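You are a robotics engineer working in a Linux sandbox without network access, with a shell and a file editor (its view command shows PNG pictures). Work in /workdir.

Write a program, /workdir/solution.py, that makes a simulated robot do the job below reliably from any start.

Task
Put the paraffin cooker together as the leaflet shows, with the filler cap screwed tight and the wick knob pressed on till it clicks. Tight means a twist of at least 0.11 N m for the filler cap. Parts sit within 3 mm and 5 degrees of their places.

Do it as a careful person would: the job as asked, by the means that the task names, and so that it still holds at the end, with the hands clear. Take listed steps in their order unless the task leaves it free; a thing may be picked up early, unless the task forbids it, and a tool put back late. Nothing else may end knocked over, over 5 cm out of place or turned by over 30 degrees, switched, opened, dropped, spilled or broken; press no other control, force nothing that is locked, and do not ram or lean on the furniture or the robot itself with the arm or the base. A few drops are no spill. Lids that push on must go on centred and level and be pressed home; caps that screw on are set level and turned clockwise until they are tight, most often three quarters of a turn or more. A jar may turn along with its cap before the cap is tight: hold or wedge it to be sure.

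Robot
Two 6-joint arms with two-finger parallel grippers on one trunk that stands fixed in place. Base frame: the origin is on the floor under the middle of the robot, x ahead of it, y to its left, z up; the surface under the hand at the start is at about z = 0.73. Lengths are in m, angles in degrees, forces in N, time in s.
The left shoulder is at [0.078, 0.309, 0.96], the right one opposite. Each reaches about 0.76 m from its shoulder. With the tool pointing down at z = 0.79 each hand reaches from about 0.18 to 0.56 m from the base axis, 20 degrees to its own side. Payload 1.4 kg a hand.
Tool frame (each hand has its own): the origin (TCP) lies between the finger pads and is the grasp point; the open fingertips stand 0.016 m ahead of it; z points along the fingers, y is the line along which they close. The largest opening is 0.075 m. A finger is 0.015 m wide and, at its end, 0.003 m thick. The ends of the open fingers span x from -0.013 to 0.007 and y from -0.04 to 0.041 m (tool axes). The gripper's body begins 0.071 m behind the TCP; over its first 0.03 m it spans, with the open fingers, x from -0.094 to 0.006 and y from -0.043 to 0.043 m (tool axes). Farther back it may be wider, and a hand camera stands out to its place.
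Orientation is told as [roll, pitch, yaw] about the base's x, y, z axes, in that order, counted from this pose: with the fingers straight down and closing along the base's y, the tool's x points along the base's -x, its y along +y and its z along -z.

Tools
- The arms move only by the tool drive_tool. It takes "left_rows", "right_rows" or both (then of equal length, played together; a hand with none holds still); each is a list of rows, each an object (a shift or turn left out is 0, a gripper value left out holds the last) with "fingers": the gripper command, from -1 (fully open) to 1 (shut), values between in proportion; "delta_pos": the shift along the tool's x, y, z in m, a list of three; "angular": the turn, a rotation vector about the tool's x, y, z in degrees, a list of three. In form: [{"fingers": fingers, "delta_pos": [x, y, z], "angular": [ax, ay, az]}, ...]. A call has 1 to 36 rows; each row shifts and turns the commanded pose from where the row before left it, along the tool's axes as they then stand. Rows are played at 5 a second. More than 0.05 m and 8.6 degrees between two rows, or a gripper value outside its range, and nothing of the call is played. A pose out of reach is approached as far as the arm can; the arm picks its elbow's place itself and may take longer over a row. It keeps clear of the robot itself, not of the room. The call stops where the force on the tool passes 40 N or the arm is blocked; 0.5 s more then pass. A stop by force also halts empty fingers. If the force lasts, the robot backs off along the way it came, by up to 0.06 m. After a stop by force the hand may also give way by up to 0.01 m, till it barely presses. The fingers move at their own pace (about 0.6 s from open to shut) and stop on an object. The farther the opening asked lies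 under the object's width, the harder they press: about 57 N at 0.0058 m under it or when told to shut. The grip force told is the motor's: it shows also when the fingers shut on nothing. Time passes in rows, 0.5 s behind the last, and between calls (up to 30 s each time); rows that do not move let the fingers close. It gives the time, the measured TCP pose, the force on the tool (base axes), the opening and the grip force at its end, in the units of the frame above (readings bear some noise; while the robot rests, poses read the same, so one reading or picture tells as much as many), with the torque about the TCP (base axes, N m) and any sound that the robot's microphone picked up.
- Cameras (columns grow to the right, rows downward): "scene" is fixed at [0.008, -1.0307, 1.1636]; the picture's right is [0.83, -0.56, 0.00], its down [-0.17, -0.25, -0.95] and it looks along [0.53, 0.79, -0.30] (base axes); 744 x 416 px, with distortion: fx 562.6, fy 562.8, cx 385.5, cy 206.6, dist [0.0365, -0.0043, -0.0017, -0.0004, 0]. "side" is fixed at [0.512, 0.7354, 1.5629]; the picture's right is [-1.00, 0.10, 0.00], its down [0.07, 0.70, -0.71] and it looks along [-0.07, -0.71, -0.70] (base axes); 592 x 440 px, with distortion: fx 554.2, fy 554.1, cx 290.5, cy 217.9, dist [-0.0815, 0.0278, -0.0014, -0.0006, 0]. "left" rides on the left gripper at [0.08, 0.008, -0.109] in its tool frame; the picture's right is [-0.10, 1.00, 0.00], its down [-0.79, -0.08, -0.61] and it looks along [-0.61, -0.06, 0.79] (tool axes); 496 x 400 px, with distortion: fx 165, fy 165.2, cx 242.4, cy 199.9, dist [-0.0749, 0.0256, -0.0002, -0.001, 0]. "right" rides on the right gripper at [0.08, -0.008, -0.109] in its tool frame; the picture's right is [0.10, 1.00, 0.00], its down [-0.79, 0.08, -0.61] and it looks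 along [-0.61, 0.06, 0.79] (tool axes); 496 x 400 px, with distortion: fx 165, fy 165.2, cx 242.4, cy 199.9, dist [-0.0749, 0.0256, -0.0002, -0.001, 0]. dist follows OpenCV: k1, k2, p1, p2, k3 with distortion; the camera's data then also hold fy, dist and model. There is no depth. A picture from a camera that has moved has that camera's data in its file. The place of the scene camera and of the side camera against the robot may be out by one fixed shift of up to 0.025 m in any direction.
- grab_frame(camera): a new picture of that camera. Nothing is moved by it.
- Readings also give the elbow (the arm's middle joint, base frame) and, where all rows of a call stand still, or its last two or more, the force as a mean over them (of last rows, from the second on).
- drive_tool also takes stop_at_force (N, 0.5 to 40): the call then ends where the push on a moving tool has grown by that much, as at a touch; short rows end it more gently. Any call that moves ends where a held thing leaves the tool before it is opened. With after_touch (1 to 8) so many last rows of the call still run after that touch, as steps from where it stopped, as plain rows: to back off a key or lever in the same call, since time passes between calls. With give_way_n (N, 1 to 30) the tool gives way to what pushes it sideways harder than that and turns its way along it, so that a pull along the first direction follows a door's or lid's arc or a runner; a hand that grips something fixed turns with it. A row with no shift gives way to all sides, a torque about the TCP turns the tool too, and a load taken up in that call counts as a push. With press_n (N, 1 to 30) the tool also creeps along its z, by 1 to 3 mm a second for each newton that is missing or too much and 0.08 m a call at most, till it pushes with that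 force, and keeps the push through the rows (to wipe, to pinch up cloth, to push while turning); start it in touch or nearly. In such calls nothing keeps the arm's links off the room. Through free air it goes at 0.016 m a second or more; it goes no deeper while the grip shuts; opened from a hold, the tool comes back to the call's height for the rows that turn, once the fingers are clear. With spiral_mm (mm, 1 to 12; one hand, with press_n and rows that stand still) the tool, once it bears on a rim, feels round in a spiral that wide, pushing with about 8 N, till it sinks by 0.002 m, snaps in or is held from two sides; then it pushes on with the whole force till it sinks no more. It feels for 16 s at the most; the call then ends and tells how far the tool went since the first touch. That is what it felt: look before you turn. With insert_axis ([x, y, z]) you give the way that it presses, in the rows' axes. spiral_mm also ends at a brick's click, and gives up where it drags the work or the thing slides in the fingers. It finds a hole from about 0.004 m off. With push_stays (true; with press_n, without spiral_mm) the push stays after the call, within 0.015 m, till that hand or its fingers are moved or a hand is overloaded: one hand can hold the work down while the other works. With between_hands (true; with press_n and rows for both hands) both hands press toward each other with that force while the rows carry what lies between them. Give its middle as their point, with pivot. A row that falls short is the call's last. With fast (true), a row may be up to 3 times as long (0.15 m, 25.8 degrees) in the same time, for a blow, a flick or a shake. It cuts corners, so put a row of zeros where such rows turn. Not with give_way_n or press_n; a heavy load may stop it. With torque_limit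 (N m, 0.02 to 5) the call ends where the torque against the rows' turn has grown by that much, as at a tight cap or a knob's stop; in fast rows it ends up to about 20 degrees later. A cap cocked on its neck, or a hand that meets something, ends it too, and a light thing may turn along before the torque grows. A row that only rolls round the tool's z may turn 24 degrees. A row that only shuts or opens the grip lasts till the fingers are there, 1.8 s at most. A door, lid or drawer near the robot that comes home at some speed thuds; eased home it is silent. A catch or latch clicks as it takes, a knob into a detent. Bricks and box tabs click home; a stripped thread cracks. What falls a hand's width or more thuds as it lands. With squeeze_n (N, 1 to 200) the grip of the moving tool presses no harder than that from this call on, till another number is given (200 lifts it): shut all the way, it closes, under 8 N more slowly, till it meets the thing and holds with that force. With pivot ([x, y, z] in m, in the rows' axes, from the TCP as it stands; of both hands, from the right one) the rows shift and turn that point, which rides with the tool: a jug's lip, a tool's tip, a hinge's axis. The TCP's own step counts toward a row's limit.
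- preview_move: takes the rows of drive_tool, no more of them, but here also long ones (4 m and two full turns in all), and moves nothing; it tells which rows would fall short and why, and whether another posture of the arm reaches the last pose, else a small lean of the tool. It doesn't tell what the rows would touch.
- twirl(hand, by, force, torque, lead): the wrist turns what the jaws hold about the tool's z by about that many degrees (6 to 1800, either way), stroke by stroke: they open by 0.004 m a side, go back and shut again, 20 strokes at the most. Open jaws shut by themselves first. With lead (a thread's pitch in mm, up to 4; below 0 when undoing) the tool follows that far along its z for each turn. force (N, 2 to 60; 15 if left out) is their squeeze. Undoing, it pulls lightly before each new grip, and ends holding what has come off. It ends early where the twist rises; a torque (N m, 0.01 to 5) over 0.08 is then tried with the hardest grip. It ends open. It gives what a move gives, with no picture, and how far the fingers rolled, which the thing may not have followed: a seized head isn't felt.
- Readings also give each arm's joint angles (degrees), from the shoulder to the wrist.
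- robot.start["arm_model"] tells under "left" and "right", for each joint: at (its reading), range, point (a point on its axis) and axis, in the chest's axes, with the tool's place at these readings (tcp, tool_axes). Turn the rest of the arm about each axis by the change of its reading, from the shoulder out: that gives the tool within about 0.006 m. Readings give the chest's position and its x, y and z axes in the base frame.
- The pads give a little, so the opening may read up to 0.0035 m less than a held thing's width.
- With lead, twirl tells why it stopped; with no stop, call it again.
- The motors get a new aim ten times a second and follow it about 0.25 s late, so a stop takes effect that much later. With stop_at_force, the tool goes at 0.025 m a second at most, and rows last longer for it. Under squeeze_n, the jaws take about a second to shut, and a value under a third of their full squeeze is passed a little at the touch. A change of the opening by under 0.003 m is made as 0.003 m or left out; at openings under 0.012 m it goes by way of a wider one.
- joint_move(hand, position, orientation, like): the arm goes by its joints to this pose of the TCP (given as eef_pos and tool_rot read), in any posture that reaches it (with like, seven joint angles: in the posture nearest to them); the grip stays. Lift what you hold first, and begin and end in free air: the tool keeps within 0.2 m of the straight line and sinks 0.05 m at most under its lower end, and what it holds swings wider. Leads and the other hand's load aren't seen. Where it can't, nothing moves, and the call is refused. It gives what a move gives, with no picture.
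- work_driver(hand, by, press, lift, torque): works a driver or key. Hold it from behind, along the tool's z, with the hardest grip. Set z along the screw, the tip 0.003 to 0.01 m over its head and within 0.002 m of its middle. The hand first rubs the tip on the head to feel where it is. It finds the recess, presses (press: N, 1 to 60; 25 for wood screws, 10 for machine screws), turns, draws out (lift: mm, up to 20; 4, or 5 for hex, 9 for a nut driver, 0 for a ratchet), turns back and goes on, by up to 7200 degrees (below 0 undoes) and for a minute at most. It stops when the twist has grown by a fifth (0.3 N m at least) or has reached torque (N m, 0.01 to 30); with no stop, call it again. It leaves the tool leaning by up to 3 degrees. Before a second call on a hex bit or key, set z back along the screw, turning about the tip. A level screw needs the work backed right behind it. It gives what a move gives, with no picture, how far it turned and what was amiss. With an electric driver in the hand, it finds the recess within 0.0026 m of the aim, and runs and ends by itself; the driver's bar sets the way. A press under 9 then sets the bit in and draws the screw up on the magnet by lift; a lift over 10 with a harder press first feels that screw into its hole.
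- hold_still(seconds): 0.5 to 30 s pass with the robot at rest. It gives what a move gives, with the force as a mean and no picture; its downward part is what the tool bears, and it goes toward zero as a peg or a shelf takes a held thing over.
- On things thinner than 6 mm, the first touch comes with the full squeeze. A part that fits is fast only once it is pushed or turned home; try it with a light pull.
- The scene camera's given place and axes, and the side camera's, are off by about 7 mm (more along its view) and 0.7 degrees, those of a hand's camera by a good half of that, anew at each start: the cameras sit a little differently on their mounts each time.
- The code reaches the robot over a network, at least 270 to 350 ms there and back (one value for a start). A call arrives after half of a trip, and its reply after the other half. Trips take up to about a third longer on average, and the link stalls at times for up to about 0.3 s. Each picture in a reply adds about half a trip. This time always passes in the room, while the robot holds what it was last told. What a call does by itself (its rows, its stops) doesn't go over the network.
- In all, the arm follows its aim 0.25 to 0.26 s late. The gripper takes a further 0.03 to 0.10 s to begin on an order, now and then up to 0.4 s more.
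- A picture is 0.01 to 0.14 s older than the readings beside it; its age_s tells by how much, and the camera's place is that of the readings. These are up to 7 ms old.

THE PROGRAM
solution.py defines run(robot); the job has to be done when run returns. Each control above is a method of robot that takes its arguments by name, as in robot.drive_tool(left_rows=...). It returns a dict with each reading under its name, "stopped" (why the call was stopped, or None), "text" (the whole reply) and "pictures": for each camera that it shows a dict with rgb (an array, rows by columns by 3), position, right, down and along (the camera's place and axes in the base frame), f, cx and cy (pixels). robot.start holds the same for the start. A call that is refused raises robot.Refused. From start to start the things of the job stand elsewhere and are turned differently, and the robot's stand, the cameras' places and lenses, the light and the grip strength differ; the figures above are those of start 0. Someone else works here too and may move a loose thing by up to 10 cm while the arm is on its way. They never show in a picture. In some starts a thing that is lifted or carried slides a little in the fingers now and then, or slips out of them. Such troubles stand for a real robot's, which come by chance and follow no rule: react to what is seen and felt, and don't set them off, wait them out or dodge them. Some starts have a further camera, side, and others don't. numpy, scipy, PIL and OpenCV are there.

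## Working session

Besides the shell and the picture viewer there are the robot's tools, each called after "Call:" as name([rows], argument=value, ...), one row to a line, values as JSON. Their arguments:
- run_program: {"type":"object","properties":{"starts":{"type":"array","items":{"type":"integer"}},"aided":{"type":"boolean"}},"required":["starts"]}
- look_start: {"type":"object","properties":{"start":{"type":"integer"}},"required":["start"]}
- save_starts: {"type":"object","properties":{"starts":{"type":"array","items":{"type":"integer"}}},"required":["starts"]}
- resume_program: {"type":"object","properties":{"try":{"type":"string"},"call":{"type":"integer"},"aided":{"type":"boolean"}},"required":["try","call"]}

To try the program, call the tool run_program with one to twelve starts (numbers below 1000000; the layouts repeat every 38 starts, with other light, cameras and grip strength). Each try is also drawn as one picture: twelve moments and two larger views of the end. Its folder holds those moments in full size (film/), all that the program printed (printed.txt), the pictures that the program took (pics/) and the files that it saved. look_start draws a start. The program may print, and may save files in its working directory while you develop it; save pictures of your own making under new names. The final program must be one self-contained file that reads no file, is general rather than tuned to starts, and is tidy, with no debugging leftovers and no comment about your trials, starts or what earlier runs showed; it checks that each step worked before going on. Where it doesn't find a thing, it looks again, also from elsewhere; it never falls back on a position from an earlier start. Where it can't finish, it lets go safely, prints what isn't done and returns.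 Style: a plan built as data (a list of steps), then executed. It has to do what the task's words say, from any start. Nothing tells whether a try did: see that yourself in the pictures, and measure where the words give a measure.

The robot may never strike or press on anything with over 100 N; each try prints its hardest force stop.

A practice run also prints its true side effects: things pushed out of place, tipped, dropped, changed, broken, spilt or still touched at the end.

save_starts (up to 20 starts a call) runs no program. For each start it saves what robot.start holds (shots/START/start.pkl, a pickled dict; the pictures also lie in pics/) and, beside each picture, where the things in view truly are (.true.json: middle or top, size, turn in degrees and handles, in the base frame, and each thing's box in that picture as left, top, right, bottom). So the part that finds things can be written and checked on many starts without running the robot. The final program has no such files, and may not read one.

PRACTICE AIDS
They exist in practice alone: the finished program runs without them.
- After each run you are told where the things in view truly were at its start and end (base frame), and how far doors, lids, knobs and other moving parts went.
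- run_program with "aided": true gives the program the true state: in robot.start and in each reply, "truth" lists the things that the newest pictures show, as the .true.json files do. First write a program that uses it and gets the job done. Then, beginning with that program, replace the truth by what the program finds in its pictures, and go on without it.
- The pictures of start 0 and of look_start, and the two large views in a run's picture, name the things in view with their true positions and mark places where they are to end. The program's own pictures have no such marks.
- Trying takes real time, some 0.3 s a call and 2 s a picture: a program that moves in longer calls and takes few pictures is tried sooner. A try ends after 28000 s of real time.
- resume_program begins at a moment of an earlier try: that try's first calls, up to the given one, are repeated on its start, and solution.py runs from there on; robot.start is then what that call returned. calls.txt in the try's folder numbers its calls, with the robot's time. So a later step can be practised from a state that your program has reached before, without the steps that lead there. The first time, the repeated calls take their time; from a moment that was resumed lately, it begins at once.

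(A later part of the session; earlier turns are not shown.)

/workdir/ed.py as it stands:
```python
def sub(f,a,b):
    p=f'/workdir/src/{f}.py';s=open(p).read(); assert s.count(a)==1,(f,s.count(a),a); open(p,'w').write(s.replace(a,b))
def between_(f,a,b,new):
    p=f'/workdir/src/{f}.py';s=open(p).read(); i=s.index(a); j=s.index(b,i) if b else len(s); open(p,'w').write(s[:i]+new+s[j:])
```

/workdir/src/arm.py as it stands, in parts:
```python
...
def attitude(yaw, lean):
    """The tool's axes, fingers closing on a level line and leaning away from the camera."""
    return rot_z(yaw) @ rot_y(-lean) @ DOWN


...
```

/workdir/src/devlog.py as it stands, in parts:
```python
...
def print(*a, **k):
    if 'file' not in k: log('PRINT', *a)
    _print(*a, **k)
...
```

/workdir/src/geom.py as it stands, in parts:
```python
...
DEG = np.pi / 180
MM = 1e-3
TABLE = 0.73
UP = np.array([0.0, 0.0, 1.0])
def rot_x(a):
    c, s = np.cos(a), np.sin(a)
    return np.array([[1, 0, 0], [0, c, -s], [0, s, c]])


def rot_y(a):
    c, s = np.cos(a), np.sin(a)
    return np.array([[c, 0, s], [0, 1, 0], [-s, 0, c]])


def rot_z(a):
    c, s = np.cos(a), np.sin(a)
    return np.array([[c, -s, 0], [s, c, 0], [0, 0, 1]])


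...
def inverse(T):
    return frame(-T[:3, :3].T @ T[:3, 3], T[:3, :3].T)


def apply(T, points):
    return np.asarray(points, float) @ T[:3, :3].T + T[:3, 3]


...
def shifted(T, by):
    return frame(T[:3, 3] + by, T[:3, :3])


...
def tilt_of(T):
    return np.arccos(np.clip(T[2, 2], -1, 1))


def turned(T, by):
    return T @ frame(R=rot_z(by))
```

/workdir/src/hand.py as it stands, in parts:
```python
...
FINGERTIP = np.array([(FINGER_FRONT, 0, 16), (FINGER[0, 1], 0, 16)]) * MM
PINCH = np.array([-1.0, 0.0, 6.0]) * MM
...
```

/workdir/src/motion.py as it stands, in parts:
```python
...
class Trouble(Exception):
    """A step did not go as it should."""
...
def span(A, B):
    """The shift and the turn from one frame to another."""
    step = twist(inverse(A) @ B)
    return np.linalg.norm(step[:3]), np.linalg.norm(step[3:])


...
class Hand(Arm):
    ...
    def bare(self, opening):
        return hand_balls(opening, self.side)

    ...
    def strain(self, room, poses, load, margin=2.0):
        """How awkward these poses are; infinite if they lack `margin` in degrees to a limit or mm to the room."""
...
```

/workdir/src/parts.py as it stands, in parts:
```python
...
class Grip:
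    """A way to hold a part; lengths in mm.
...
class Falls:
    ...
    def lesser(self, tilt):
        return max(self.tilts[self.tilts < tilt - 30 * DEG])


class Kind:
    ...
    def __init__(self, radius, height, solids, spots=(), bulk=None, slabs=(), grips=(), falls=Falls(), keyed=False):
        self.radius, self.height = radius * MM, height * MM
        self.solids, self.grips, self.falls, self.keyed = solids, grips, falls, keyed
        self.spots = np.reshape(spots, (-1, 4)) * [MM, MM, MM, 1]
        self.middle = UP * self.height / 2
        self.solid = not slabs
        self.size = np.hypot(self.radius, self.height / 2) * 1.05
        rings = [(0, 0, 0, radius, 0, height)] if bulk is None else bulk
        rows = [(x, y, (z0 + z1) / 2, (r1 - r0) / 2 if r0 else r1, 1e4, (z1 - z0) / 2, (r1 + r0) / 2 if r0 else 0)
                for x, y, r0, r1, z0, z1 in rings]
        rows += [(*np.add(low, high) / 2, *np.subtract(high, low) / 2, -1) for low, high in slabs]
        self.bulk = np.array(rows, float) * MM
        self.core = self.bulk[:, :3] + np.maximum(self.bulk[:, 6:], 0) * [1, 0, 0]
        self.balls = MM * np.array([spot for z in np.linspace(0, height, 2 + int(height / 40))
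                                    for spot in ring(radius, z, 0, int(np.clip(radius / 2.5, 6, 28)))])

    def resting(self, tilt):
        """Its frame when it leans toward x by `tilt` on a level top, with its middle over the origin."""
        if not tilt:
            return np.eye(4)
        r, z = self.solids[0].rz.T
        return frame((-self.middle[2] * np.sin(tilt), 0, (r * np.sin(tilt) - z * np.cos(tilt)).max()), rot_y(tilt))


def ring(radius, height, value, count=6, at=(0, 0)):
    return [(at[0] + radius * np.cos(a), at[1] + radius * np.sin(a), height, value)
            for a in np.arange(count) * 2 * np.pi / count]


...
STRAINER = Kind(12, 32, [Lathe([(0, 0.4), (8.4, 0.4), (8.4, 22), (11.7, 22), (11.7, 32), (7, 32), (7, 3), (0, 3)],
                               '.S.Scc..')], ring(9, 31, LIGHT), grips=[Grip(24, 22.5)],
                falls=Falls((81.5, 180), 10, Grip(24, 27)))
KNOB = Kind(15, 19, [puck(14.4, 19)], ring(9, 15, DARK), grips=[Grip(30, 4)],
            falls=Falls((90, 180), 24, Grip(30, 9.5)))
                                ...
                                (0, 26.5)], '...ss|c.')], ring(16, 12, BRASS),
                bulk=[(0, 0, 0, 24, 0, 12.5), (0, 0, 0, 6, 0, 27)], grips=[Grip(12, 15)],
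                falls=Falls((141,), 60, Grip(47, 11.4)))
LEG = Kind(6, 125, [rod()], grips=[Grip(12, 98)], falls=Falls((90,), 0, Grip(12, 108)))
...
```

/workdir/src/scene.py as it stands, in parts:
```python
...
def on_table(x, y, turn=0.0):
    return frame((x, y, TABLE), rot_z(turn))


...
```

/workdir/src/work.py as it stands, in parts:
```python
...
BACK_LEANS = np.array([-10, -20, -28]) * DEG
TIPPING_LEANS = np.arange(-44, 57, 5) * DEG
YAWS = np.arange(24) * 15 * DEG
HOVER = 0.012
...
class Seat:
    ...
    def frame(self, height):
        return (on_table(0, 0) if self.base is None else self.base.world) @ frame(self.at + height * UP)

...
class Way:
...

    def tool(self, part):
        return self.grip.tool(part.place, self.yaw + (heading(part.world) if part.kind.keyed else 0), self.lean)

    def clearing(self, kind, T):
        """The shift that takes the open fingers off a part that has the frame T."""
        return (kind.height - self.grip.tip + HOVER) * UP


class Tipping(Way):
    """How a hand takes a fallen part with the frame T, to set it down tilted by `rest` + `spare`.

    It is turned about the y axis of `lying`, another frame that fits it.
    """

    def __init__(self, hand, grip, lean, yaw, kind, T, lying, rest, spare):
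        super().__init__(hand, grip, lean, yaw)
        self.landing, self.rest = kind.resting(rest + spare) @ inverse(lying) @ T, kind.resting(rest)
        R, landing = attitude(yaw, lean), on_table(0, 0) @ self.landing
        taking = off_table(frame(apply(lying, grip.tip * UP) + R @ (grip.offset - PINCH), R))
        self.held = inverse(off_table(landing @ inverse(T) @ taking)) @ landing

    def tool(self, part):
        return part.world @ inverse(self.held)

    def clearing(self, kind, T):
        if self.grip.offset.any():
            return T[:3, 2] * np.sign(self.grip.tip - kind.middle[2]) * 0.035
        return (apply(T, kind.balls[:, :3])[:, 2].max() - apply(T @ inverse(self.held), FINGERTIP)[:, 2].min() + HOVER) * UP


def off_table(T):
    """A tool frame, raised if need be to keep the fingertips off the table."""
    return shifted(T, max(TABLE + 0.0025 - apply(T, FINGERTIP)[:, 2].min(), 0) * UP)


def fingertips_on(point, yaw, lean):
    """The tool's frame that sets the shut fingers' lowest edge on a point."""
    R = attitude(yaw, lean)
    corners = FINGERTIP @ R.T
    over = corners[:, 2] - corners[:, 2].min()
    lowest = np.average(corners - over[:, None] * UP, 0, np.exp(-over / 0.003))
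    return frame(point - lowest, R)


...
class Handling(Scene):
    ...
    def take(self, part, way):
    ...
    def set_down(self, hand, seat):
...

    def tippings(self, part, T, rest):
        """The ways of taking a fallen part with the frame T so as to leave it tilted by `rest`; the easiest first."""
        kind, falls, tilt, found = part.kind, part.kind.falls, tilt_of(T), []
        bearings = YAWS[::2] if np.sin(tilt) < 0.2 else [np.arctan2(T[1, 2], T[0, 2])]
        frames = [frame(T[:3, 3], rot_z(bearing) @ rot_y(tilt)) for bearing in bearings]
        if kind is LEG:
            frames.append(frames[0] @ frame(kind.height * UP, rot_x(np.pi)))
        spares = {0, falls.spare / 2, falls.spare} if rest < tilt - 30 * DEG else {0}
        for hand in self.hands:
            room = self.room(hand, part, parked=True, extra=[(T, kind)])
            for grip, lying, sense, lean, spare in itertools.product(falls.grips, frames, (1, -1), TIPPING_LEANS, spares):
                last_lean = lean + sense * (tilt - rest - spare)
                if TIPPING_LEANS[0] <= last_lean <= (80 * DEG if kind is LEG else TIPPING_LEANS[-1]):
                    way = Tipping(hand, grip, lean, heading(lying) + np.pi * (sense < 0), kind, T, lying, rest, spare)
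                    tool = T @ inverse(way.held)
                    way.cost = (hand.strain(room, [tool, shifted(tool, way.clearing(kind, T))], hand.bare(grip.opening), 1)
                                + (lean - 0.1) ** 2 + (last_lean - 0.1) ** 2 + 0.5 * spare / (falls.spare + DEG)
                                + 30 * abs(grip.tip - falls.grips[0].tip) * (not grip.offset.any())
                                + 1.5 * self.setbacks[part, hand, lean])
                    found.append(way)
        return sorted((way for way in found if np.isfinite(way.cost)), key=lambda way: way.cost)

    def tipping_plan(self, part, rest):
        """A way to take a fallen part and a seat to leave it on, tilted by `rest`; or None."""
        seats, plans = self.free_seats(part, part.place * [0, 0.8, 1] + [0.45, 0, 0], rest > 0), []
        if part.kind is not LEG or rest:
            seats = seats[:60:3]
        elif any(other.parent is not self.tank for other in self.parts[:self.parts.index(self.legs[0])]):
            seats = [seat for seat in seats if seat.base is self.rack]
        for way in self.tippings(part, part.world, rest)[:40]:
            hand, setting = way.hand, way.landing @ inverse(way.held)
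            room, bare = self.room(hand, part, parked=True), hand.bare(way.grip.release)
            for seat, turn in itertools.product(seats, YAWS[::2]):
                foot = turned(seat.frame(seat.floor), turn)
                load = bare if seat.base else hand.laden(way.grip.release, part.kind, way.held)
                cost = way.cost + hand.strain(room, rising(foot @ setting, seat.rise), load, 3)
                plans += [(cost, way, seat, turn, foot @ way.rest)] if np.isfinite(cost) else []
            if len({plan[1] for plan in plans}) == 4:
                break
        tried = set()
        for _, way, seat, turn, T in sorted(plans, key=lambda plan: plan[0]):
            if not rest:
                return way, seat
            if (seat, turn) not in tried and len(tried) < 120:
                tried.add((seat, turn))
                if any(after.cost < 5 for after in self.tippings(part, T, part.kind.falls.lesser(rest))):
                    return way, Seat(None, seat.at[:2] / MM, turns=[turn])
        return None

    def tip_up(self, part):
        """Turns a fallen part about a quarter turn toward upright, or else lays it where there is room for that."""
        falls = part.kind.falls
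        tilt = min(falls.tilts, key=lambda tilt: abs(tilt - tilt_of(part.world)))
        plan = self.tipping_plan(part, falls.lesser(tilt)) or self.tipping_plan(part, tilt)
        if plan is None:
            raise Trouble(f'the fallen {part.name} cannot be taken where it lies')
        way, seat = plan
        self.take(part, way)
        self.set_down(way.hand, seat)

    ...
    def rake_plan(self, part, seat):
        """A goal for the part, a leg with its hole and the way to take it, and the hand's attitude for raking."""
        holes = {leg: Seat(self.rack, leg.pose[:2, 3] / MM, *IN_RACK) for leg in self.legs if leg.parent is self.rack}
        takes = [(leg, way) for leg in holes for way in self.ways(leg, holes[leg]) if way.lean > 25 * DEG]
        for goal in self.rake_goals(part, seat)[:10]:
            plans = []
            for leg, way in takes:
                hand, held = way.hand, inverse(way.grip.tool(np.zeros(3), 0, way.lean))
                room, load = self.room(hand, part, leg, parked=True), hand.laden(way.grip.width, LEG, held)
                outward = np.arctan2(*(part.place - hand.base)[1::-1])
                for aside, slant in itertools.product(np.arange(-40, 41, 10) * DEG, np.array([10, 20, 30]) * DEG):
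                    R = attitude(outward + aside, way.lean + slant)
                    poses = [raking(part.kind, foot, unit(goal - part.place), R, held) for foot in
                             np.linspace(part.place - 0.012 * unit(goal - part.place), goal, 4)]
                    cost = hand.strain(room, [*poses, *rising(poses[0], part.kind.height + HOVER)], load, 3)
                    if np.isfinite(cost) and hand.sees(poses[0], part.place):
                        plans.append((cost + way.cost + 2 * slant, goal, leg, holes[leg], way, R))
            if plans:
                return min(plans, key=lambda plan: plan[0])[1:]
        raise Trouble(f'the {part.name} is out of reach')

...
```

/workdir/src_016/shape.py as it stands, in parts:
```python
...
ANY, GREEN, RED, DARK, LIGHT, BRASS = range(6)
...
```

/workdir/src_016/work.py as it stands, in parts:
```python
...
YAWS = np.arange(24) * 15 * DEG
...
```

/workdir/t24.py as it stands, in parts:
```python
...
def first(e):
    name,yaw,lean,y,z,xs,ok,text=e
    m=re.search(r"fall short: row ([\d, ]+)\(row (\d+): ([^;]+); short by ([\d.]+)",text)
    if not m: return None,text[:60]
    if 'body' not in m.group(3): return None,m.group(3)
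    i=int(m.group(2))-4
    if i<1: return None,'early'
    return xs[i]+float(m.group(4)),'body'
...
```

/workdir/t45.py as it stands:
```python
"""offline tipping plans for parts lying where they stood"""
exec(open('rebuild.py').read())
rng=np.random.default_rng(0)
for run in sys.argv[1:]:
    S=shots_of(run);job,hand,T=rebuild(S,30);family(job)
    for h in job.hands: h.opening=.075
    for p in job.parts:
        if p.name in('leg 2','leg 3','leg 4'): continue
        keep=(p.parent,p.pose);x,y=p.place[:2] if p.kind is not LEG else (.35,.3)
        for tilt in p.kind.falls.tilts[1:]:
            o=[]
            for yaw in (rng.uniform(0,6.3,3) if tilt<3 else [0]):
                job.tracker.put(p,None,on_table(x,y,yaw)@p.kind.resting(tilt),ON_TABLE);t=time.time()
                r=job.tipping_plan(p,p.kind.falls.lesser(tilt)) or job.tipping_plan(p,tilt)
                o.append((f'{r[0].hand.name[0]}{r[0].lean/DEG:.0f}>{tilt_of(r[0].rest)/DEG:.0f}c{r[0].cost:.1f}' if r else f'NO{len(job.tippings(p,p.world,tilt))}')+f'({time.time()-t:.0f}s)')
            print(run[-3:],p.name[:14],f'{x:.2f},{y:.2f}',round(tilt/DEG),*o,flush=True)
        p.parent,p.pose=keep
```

```bash
cd /workdir; export OMP_NUM_THREADS=1; cat > e6.py <<'E'
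from ed import *
sub('parts','''        self.balls = MM * np.array([spot for z in np.linspace(0, height, 2 + int(height / 40))
                                    for spot in ring(radius, z, 0, int(np.clip(radius / 2.5, 6, 28)))])
''','''        hull = [(0, 0, 0, radius, 0, height)] if slabs else rings
        self.balls = MM * np.array([spot for x, y, _, r, z0, z1 in hull for z in np.linspace(z0, z1, 2 + int((z1 - z0) / 40))
                                    for spot in ring(r, z, 0, int(np.clip(r / 2.5, 8, 28)), (x, y))])
''')
sub('parts',"ring(9, 31, LIGHT), grips=[Grip(24, 22.5)],\n                falls","ring(9, 31, LIGHT),\n                bulk=[(0, 0, 0, 8.5, 0, 22), (0, 0, 0, 12, 22, 32)], grips=[Grip(24, 22.5)],\n                falls")
sub('parts',"bulk=[(0, 0, 0, 24, 0, 12.5), (0, 0, 0, 6, 0, 27)]","bulk=[(0, 0, 0, 13, 0, 10), (0, 0, 0, 24, 10, 12.5), (0, 0, 0, 6, 0, 27)]")
between_('work','class Tipping(','    def tool(self, part):\n        return part.world','''class Tipping(Way):
    """How a hand takes a fallen part that has the frame T, to set it down with the frame `landing`.

    `taking` is the tool's frame for that; the hold is made shallower where the fingertips would meet the table.
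    """

    def __init__(self, hand, grip, lean, T, taking, landing, rest):
        super().__init__(hand, grip, lean, 0)
        self.landing, self.rest, self.held = landing, rest, inverse(taking) @ T
        for part in (T, on_table(0, 0) @ landing):
            tool = part @ inverse(self.held)
            low = apply(tool, FINGERTIP)[:, 2].min() - abs(tool[2, 1]) * (grip.opening / 2 + 0.003)
            self.held = inverse(shifted(tool, max(TABLE + 0.0025 - low, 0) * UP)) @ part

''')
between_('work','def off_table','def fingertips_on','')
between_('work','    def tippings(','    def tipping_plan','''    def tippings(self, part, T, rest, rolls=(0,)):
        """The ways of taking a fallen part with the frame T so as to leave it tilted by `rest`; the easiest first.

        The fingers close across its axis: on a level line, or on one rolled about the axis.
        """
        kind, falls, tilt, found = part.kind, part.kind.falls, tilt_of(T), []
        tipped = rest < tilt - 30 * DEG
        bearings = YAWS[::2] if np.sin(tilt) < 0.2 else [np.arctan2(T[1, 2], T[0, 2])]
        frames = [frame(T[:3, 3], rot_z(bearing) @ rot_y(tilt)) for bearing in bearings]
        if kind is LEG:
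            frames.append(frames[0] @ frame(kind.height * UP, rot_x(np.pi)))
        rooms = {hand: self.room(hand, part, parked=True, extra=[(T, kind)]) for hand in self.hands}
        for grip, sense, lean, spare, roll in itertools.product(
                falls.grips, (1, -1), TIPPING_LEANS, {0, falls.spare * tipped}, rolls):
            last_lean = lean + sense * (tilt - rest - spare)
            if max(abs(lean) * np.cos(roll), abs(last_lean) * tipped * (0.7 if kind is LEG else 1)) > 57 * DEG:
                continue
            R = rot_y(-tilt) @ attitude(np.pi * (sense < 0), lean)
            hold = frame(grip.tip * UP + R @ (grip.offset - PINCH), R)
            for lying, (hand, room) in itertools.product(frames, rooms.items()):
                rolled = turned(lying, roll)
                landing = kind.resting(rest + spare) @ inverse(rolled if tipped else lying) @ T
                way = Tipping(hand, grip, lean, T, rolled @ hold, landing, kind.resting(rest))
                tool = T @ inverse(way.held)
                if not roll or span(tool, rolled @ hold)[0] < 0.007:
                    way.cost = (hand.strain(room, [tool, shifted(tool, way.clearing(kind, T))], hand.bare(grip.opening), 1)
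                                + (lean - 0.1) ** 2 + (last_lean - 0.1) ** 2 + 0.4 * bool(spare) + abs(roll)
                                + 0.3 * falls.grips.index(grip) * (not grip.offset.any())
                                + 1.5 * self.setbacks[part, hand, lean])
                    found.append(way)
        return sorted((way for way in found if np.isfinite(way.cost)), key=lambda way: way.cost)

''')
sub('work','def tipping_plan(self, part, rest):','def tipping_plan(self, part, rest, rolls):')
sub('work','self.tippings(part, part.world, rest)[:40]','self.tippings(part, part.world, rest, rolls)[:40]')
between_('work','        plan = self.tipping_plan(part, falls.lesser','        self.take(part, way)\n        self.set_down(way.hand, seat)','''        plans = []
        for rolls, rest in itertools.product(([0], ROLLS), (falls.lesser(tilt), tilt)):
            plans += filter(None, [self.tipping_plan(part, rest, rolls)])
            if plans and plans[-1][0].cost < 5:
                break
        if not plans:
            raise Trouble(f'the fallen {part.name} cannot be taken where it lies')
        way, seat = min(plans, key=lambda plan: plan[0].cost)
''')
sub('work','TIPPING_LEANS = np.arange(-44, 57, 5) * DEG\n','TIPPING_LEANS = np.arange(-84, 87, 5) * DEG\nROLLS = np.outer([15, 30, 60, 90], [-1, 1]).ravel() * DEG\n')
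E
python3 e6.py; python3 - <<'E'
s=open('/workdir/t45.py').read()
a=s.index('                r=job');b=s.index('            print(run')
s=s[:a]+'''                R=[];job.take=lambda p,w:R.append(w);job.set_down=lambda h,s:0
                try: job.tip_up(p);w=R[0];o.append(f'{w.hand.name[0]}{w.lean/DEG:.0f}r{np.arcsin(w.tool(p)[2,1])/DEG:.0f}>{tilt_of(w.rest)/DEG:.0f}c{w.cost:.1f}({time.time()-t:.0f}s)')
                except Trouble: o.append(f'NO({time.time()-t:.0f}s)')
'''+s[b:]
open('/workdir/t45.py','w').write(s)
E
python3 t45.py 017_start65 > /tmp/a.txt & python3 t45.py 017_start43; wait; cat /tmp/a.txt
```

```text
t43 filler straine 0.31,-0.09 82 r6r-0>82c1.5(1s) l46r0>0c2.5(0s) r11r0>82c1.5(1s)
t43 filler straine 0.31,-0.09 180 r-39r0>82c3.5(2s)
t43 wick knob 0.74,0.13 90 NO(1s) NO(1s) NO(1s)
t43 wick knob 0.74,0.13 180 NO(10s)
t43 filler cap 0.34,0.18 90 r51r0>0c2.7(0s) l-29r0>0c2.7(0s) l41r0>0c2.7(0s)
t43 filler cap 0.34,0.18 180 r46r-0>90c2.6(1s)
t43 wick carrier 0.36,0.01 90 r-14r-0>0c3.4(0s) r26r-0>0c3.1(0s) l-14r-0>0c3.4(0s)
t43 wick carrier 0.36,0.01 180 l46r0>90c2.5(1s)
t43 inner flame tu 0.31,-0.16 90 r-29r0>0c3.5(1s) r6r-0>90c1.4(1s) r41r0>0c3.1(0s)
t43 inner flame tu 0.31,-0.16 180 l51r-0>90c2.9(2s)
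t43 outer flame tu 0.33,-0.36 90 r-29r0>0c3.1(0s) r21r0>90c1.8(1s) r36r0>0c3.3(0s)
t43 outer flame tu 0.33,-0.36 180 r-34r-0>90c3.1(2s)
t43 burner jacket 0.37,-0.47 90 NO(4s) NO(3s) NO(4s)
t43 burner jacket 0.37,-0.47 180 r36r0>180c4.1(8s)
t43 flame spreader 0.31,-0.27 141 r11r0>141c1.5(0s) r16r0>141c1.7(0s) r16r-0>141c1.7(0s)
t43 leg 1 0.35,0.30 90 l41r-0>0c3.2(0s) l41r0>0c3.2(0s) l11r0>0c3.6(0s)
t65 filler straine 0.33,0.06 82 r46r-0>0c2.4(1s) l36r0>0c2.6(1s) l11r0>82c1.6(1s)
t65 filler straine 0.33,0.06 180 r51r0>82c3.1(4s)
t65 wick knob 0.37,-0.02 90 r16r0>90c1.6(1s) l31r-0>90c2.3(1s) l31r-0>90c1.8(1s)
t65 wick knob 0.37,-0.02 180 l41r0>90c2.5(1s)
t65 filler cap 0.32,0.38 90 l26r0>0c2.7(1s) l31r-0>0c2.8(1s) l26r0>0c3.6(1s)
t65 filler cap 0.32,0.38 180 l-24r0>90c2.6(1s)
t65 wick carrier 0.33,0.18 90 l-19r-0>0c2.7(1s) l-19r0>0c2.7(1s) l-19r-0>0c2.7(1s)
t65 wick carrier 0.33,0.18 180 r51r0>90c2.7(1s)
t65 inner flame tu 0.38,-0.29 90 r16r-0>90c1.6(1s) r-29r-0>0c4.0(0s) r31r-0>0c4.0(1s)
t65 inner flame tu 0.38,-0.29 180 r-39r0>90c3.0(5s)
t65 outer flame tu 0.52,-0.17 90 r16r-0>90c2.1(1s) r16r0>90c2.2(1s) r56r0>0c2.8(1s)
t65 outer flame tu 0.52,-0.17 180 r56r0>90c2.9(2s)
t65 burner jacket 0.37,-0.42 90 r-54r-0>0c6.0(6s) NO(3s) NO(3s)
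t65 burner jacket 0.37,-0.42 180 r36r0>180c4.1(9s)
t65 flame spreader 0.60,-0.17 141 r26r9>141c3.9(1s) NO(0s) r16r-9>141c4.3(1s)
t65 leg 1 0.35,0.30 90 l-14r0>0c3.2(0s) l-14r-0>0c3.2(0s) l-14r-0>0c3.2(0s)
```

```bash
cd /workdir; ls; wc -l src/*.py; cat build.sh
```

```text
__pycache__
ba.py
build.sh
capinfo.py
dev.py
dev2.py
e1.py
e2.py
e3.py
e4.py
e5.py
e6.py
ed.py
fake.py
fd.py
fitshape.py
mont.py
pics
plan.py
rebuild.py
rect.py
relinfo.py
replay.py
runs
sec.sh
shots
show.py
solution.py
src
src_013b
src_016
src_old
start0
swell.py
t1.py
t10.py
t11.py
t12.py
t13.py
t14.py
t15.py
t16.py
t17.py
t18.py
t19.py
t2.py
t20.py
t21.py
t22.py
t23.py
t24.py
t25.py
t26.py
t27.py
t28.py
t29.py
t3.py
t30.py
t31.py
t32.py
t33.py
t34.py
t35.py
t36.py
t37.py
t38.py
t39.py
t4.py
t40.py
t41.py
t42.py
t43.py
t44.py
t45.py
t5.py
t6.py
t7.py
t8.py
t9.py
tools_layout.py
tr.py
v
   115 src/arm.py
    98 src/devlog.py
   102 src/find.py
    91 src/geom.py
    49 src/hand.py
   258 src/job.py
    75 src/kin0.py
   294 src/motion.py
   159 src/parts.py
   250 src/scene.py
   108 src/shape.py
    28 src/t_cal.py
    28 src/t_ctl.py
   301 src/track.py
    79 src/view.py
   441 src/work.py
    92 src/x1.py
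    26 src/x2.py
    31 src/x3.py
     5 src/x4.py
    27 src/xr.py
  2657 total
#!/bin/bash
# build.sh [dev tails...]
cd /workdir/src; M="geom.py shape.py view.py hand.py parts.py arm.py track.py motion.py find.py scene.py work.py job.py"
for f in "$@"; do M="$M $f.py"; done
cat $M > ../solution.py; python3 -m py_compile ../solution.py
```

```bash
cd /workdir; cat src/geom.py src/shape.py
```

```text
"""Assembles a paraffin cooker with two arms, steering by the hand cameras."""
import collections
import contextlib
import itertools

import cv2
import numpy as np
from scipy.spatial import ConvexHull
from scipy.spatial.distance import cdist

# --------------------------------------------------------------------------- geometry

DEG = np.pi / 180
MM = 1e-3
TABLE = 0.73
UP = np.array([0.0, 0.0, 1.0])


def rot_x(a):
    c, s = np.cos(a), np.sin(a)
    return np.array([[1, 0, 0], [0, c, -s], [0, s, c]])


def rot_y(a):
    c, s = np.cos(a), np.sin(a)
    return np.array([[c, 0, s], [0, 1, 0], [-s, 0, c]])


def rot_z(a):
    c, s = np.cos(a), np.sin(a)
    return np.array([[c, -s, 0], [s, c, 0], [0, 0, 1]])


def rot_of(vector):
    return cv2.Rodrigues(np.array(vector, float))[0]


def vector_of(R):
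    v = np.array([R[2, 1] - R[1, 2], R[0, 2] - R[2, 0], R[1, 0] - R[0, 1]]) / 2
    s, c = np.linalg.norm(v), (np.trace(R) - 1) / 2
    if s < 1e-6:
        return v if c > 0 else cv2.Rodrigues(np.array(R, float))[0].ravel()
    return v / s * np.arctan2(s, c)


def frame(p=(0, 0, 0), R=None):
    T = np.eye(4)
    T[:3, 3] = p
    if R is not None:
        T[:3, :3] = R
    return T


def inverse(T):
    return frame(-T[:3, :3].T @ T[:3, 3], T[:3, :3].T)


def apply(T, points):
    return np.asarray(points, float) @ T[:3, :3].T + T[:3, 3]


def nudge(x):
    """The frame for a shift x[:3] and a turn x[3:]."""
    return frame(x[:3], rot_of(x[3:]))


def shifted(T, by):
    return frame(T[:3, 3] + by, T[:3, :3])


def unit(v):
    return v / (np.linalg.norm(v, axis=-1, keepdims=True) + 1e-12)


def wrap(a, period=2 * np.pi):
    return (a + period / 2) % period - period / 2


def heading(T):
    """The compass direction of a frame whose y axis is level."""
    return np.arctan2(-T[0, 1], T[1, 1])


def tilt_of(T):
    return np.arccos(np.clip(T[2, 2], -1, 1))


def turned(T, by):
    return T @ frame(R=rot_z(by))


# --------------------------------------------------------------------------- shapes

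# Colour directions along which a material stands out from what lies behind it.
ANY, GREEN, RED, DARK, LIGHT, BRASS = range(6)
TINTS = np.array([[0, 0, 0], [-1.0, 0.9, 0.1], [0.7, -1.0, 0.0], [-0.58, -0.58, -0.58],
                  [0.58, 0.58, 0.58], [0.6, 0.3, -1.0]])


class Lathe:
    """A solid of revolution about an upright axis through `at`.

    The profile (r, z in mm) runs from the bottom outward, up and back in. `marks` has a letter
    for each corner: 's' is an edge where it is on the outline, 'c' is one wherever it is seen,
    '.' is none. A capital makes the outline of the face that follows an edge too, as does '|'.
    """

    def __init__(self, profile, marks, tint=ANY, at=(0, 0)):
        self.rz = np.array(profile, float) * MM
        self.marks, self.tint = marks, tint
        self.at = np.array([at[0], at[1], 0.0]) * MM
        step = np.diff(self.rz, axis=0)
        self.normals = unit(np.c_[step[:, 1], -step[:, 0]])

    def edges(self, eye, spacing):
        """Points, tangents, outward directions and tints of the edges for an eye."""
        e, out = eye - self.at, []
        far, bearing = np.hypot(e[0], e[1]), np.arctan2(e[1], e[0])
        last = len(self.normals) - 1
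        for i, ((r, z), mark) in enumerate(zip(self.rz, self.marks)):
            n0, n1 = self.normals[i - 1], self.normals[min(i, last)]
            if mark in 'sScC':
                count = int(np.clip(2 * np.pi * r / spacing, 14, 110))
                a = (np.arange(count) + 0.5) * 2 * np.pi / count
                radial = np.c_[np.cos(a), np.sin(a), 0 * a]
                dr, dz = radial @ e - r, e[2] - z
                outline = (n0[0] * dr + n0[1] * dz > 0) != (n1[0] * dr + n1[1] * dz > 0)
                keep = outline | (mark in 'cC')
                n = unit(n0 + n1)
                out.append(np.c_[self.at + radial * r + UP * z, -np.sin(a), np.cos(a), 0 * a,
                                 radial * n[0] + UP * n[1], outline * self.tint][keep])
            if mark in 'SC|' and i <= last and abs(n1[0]) > 0.2:
                cosine = (r - n1[1] * (e[2] - z) / n1[0]) / max(far, 1e-9)
                if abs(cosine) < 0.98:
                    r1, z1 = self.rz[i + 1]
                    count = int(np.clip(np.hypot(r1 - r, z1 - z) / spacing, 2, 30))
                    t = ((np.arange(count) + 0.5) / count)[:, None]
                    for a in (bearing + np.arccos(cosine), bearing - np.arccos(cosine)):
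                        radial = np.array([np.cos(a), np.sin(a), 0])
                        start, run = self.at + radial * r + UP * z, radial * (r1 - r) + UP * (z1 - z)
                        rest = np.r_[unit(run), radial * n1[0] + UP * n1[1], self.tint]
                        out.append(np.c_[start + t * run, np.tile(rest, (count, 1))])
        return out

    def first_hit(self, start, run):
        """For each ray start + t * run, the least t > 0 at which it meets the solid."""
        p = start - self.at
        (r0, z0), (dr, dz) = self.rz[:-1].T, np.diff(self.rz, axis=0).T
        dz = np.where(np.abs(dz) < 2e-5, 2e-5, dz)
        k0, k1 = dz * r0 + dr * (p[:, 2:] - z0), dr * run[:, 2:]
        a = dz ** 2 * (run[:, :2] ** 2).sum(1)[:, None] - k1 ** 2
        b = dz ** 2 * (p[:, :2] * run[:, :2]).sum(1)[:, None] - k0 * k1
        c = dz ** 2 * (p[:, :2] ** 2).sum(1)[:, None] - k0 ** 2
        best = np.full(len(p), np.inf)
        with np.errstate(invalid='ignore', divide='ignore'):
            root = np.sqrt(b * b - a * c)
            for t in ((-b - root) / a, (-b + root) / a):
                s = (p[:, 2:] + t * run[:, 2:] - z0) / dz
                best = np.minimum(best, np.where((t > 0) & (s >= 0) & (s <= 1), t, np.inf).min(1))
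        return best


class Block:
    """A convex solid, given by its corners in mm; `lines` are pairs of corners that show as edges."""

    def __init__(self, corners, lines=(), tint=ANY):
        self.corners = np.array(corners, float) * MM
        self.planes = np.unique(ConvexHull(self.corners).equations.round(7), axis=0)
        self.lines, self.tint = lines, tint

    def edges(self, eye, spacing):
        out = []
        for i, j in self.lines:
            a, b = self.corners[i], self.corners[j]
            faces = self.planes[np.abs(self.planes @ np.r_[(a + b) / 2, 1]) < 1e-5]
            facing = faces @ np.r_[eye, 1] > 0
            if facing.any() and not facing.all():
                count = int(np.clip(np.linalg.norm(b - a) / spacing, 2, 30))
                t = ((np.arange(count) + 0.5) / count)[:, None]
                rest = np.r_[unit(b - a), unit(faces[:, :3].sum(0)), self.tint]
                out.append(np.c_[a + t * (b - a), np.tile(rest, (count, 1))])
        return out

    def first_hit(self, start, run, grow=0.0):
        height = start @ self.planes[:, :3].T + self.planes[:, 3] - grow
        slope = run @ self.planes[:, :3].T
        t = -height / np.where(np.abs(slope) < 1e-12, 1e-12, slope)
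        enter = np.maximum(np.where(slope < 0, t, -np.inf).max(1), 0)
        leave = np.where(slope >= 0, t, np.inf).min(1)
        return np.where(enter < leave, enter, np.inf)


def box(low, high, turn=0.0, tint=ANY, shows=True):
    corners = np.array([(x, y, z) for x in (low[0], high[0]) for y in (low[1], high[1])
                        for z in (low[2], high[2])], float)
    lines = [(i, i | bit) for i in range(8) for bit in (1, 2, 4) if not i & bit]
    return Block(corners @ rot_z(turn).T, lines if shows else (), tint)
```

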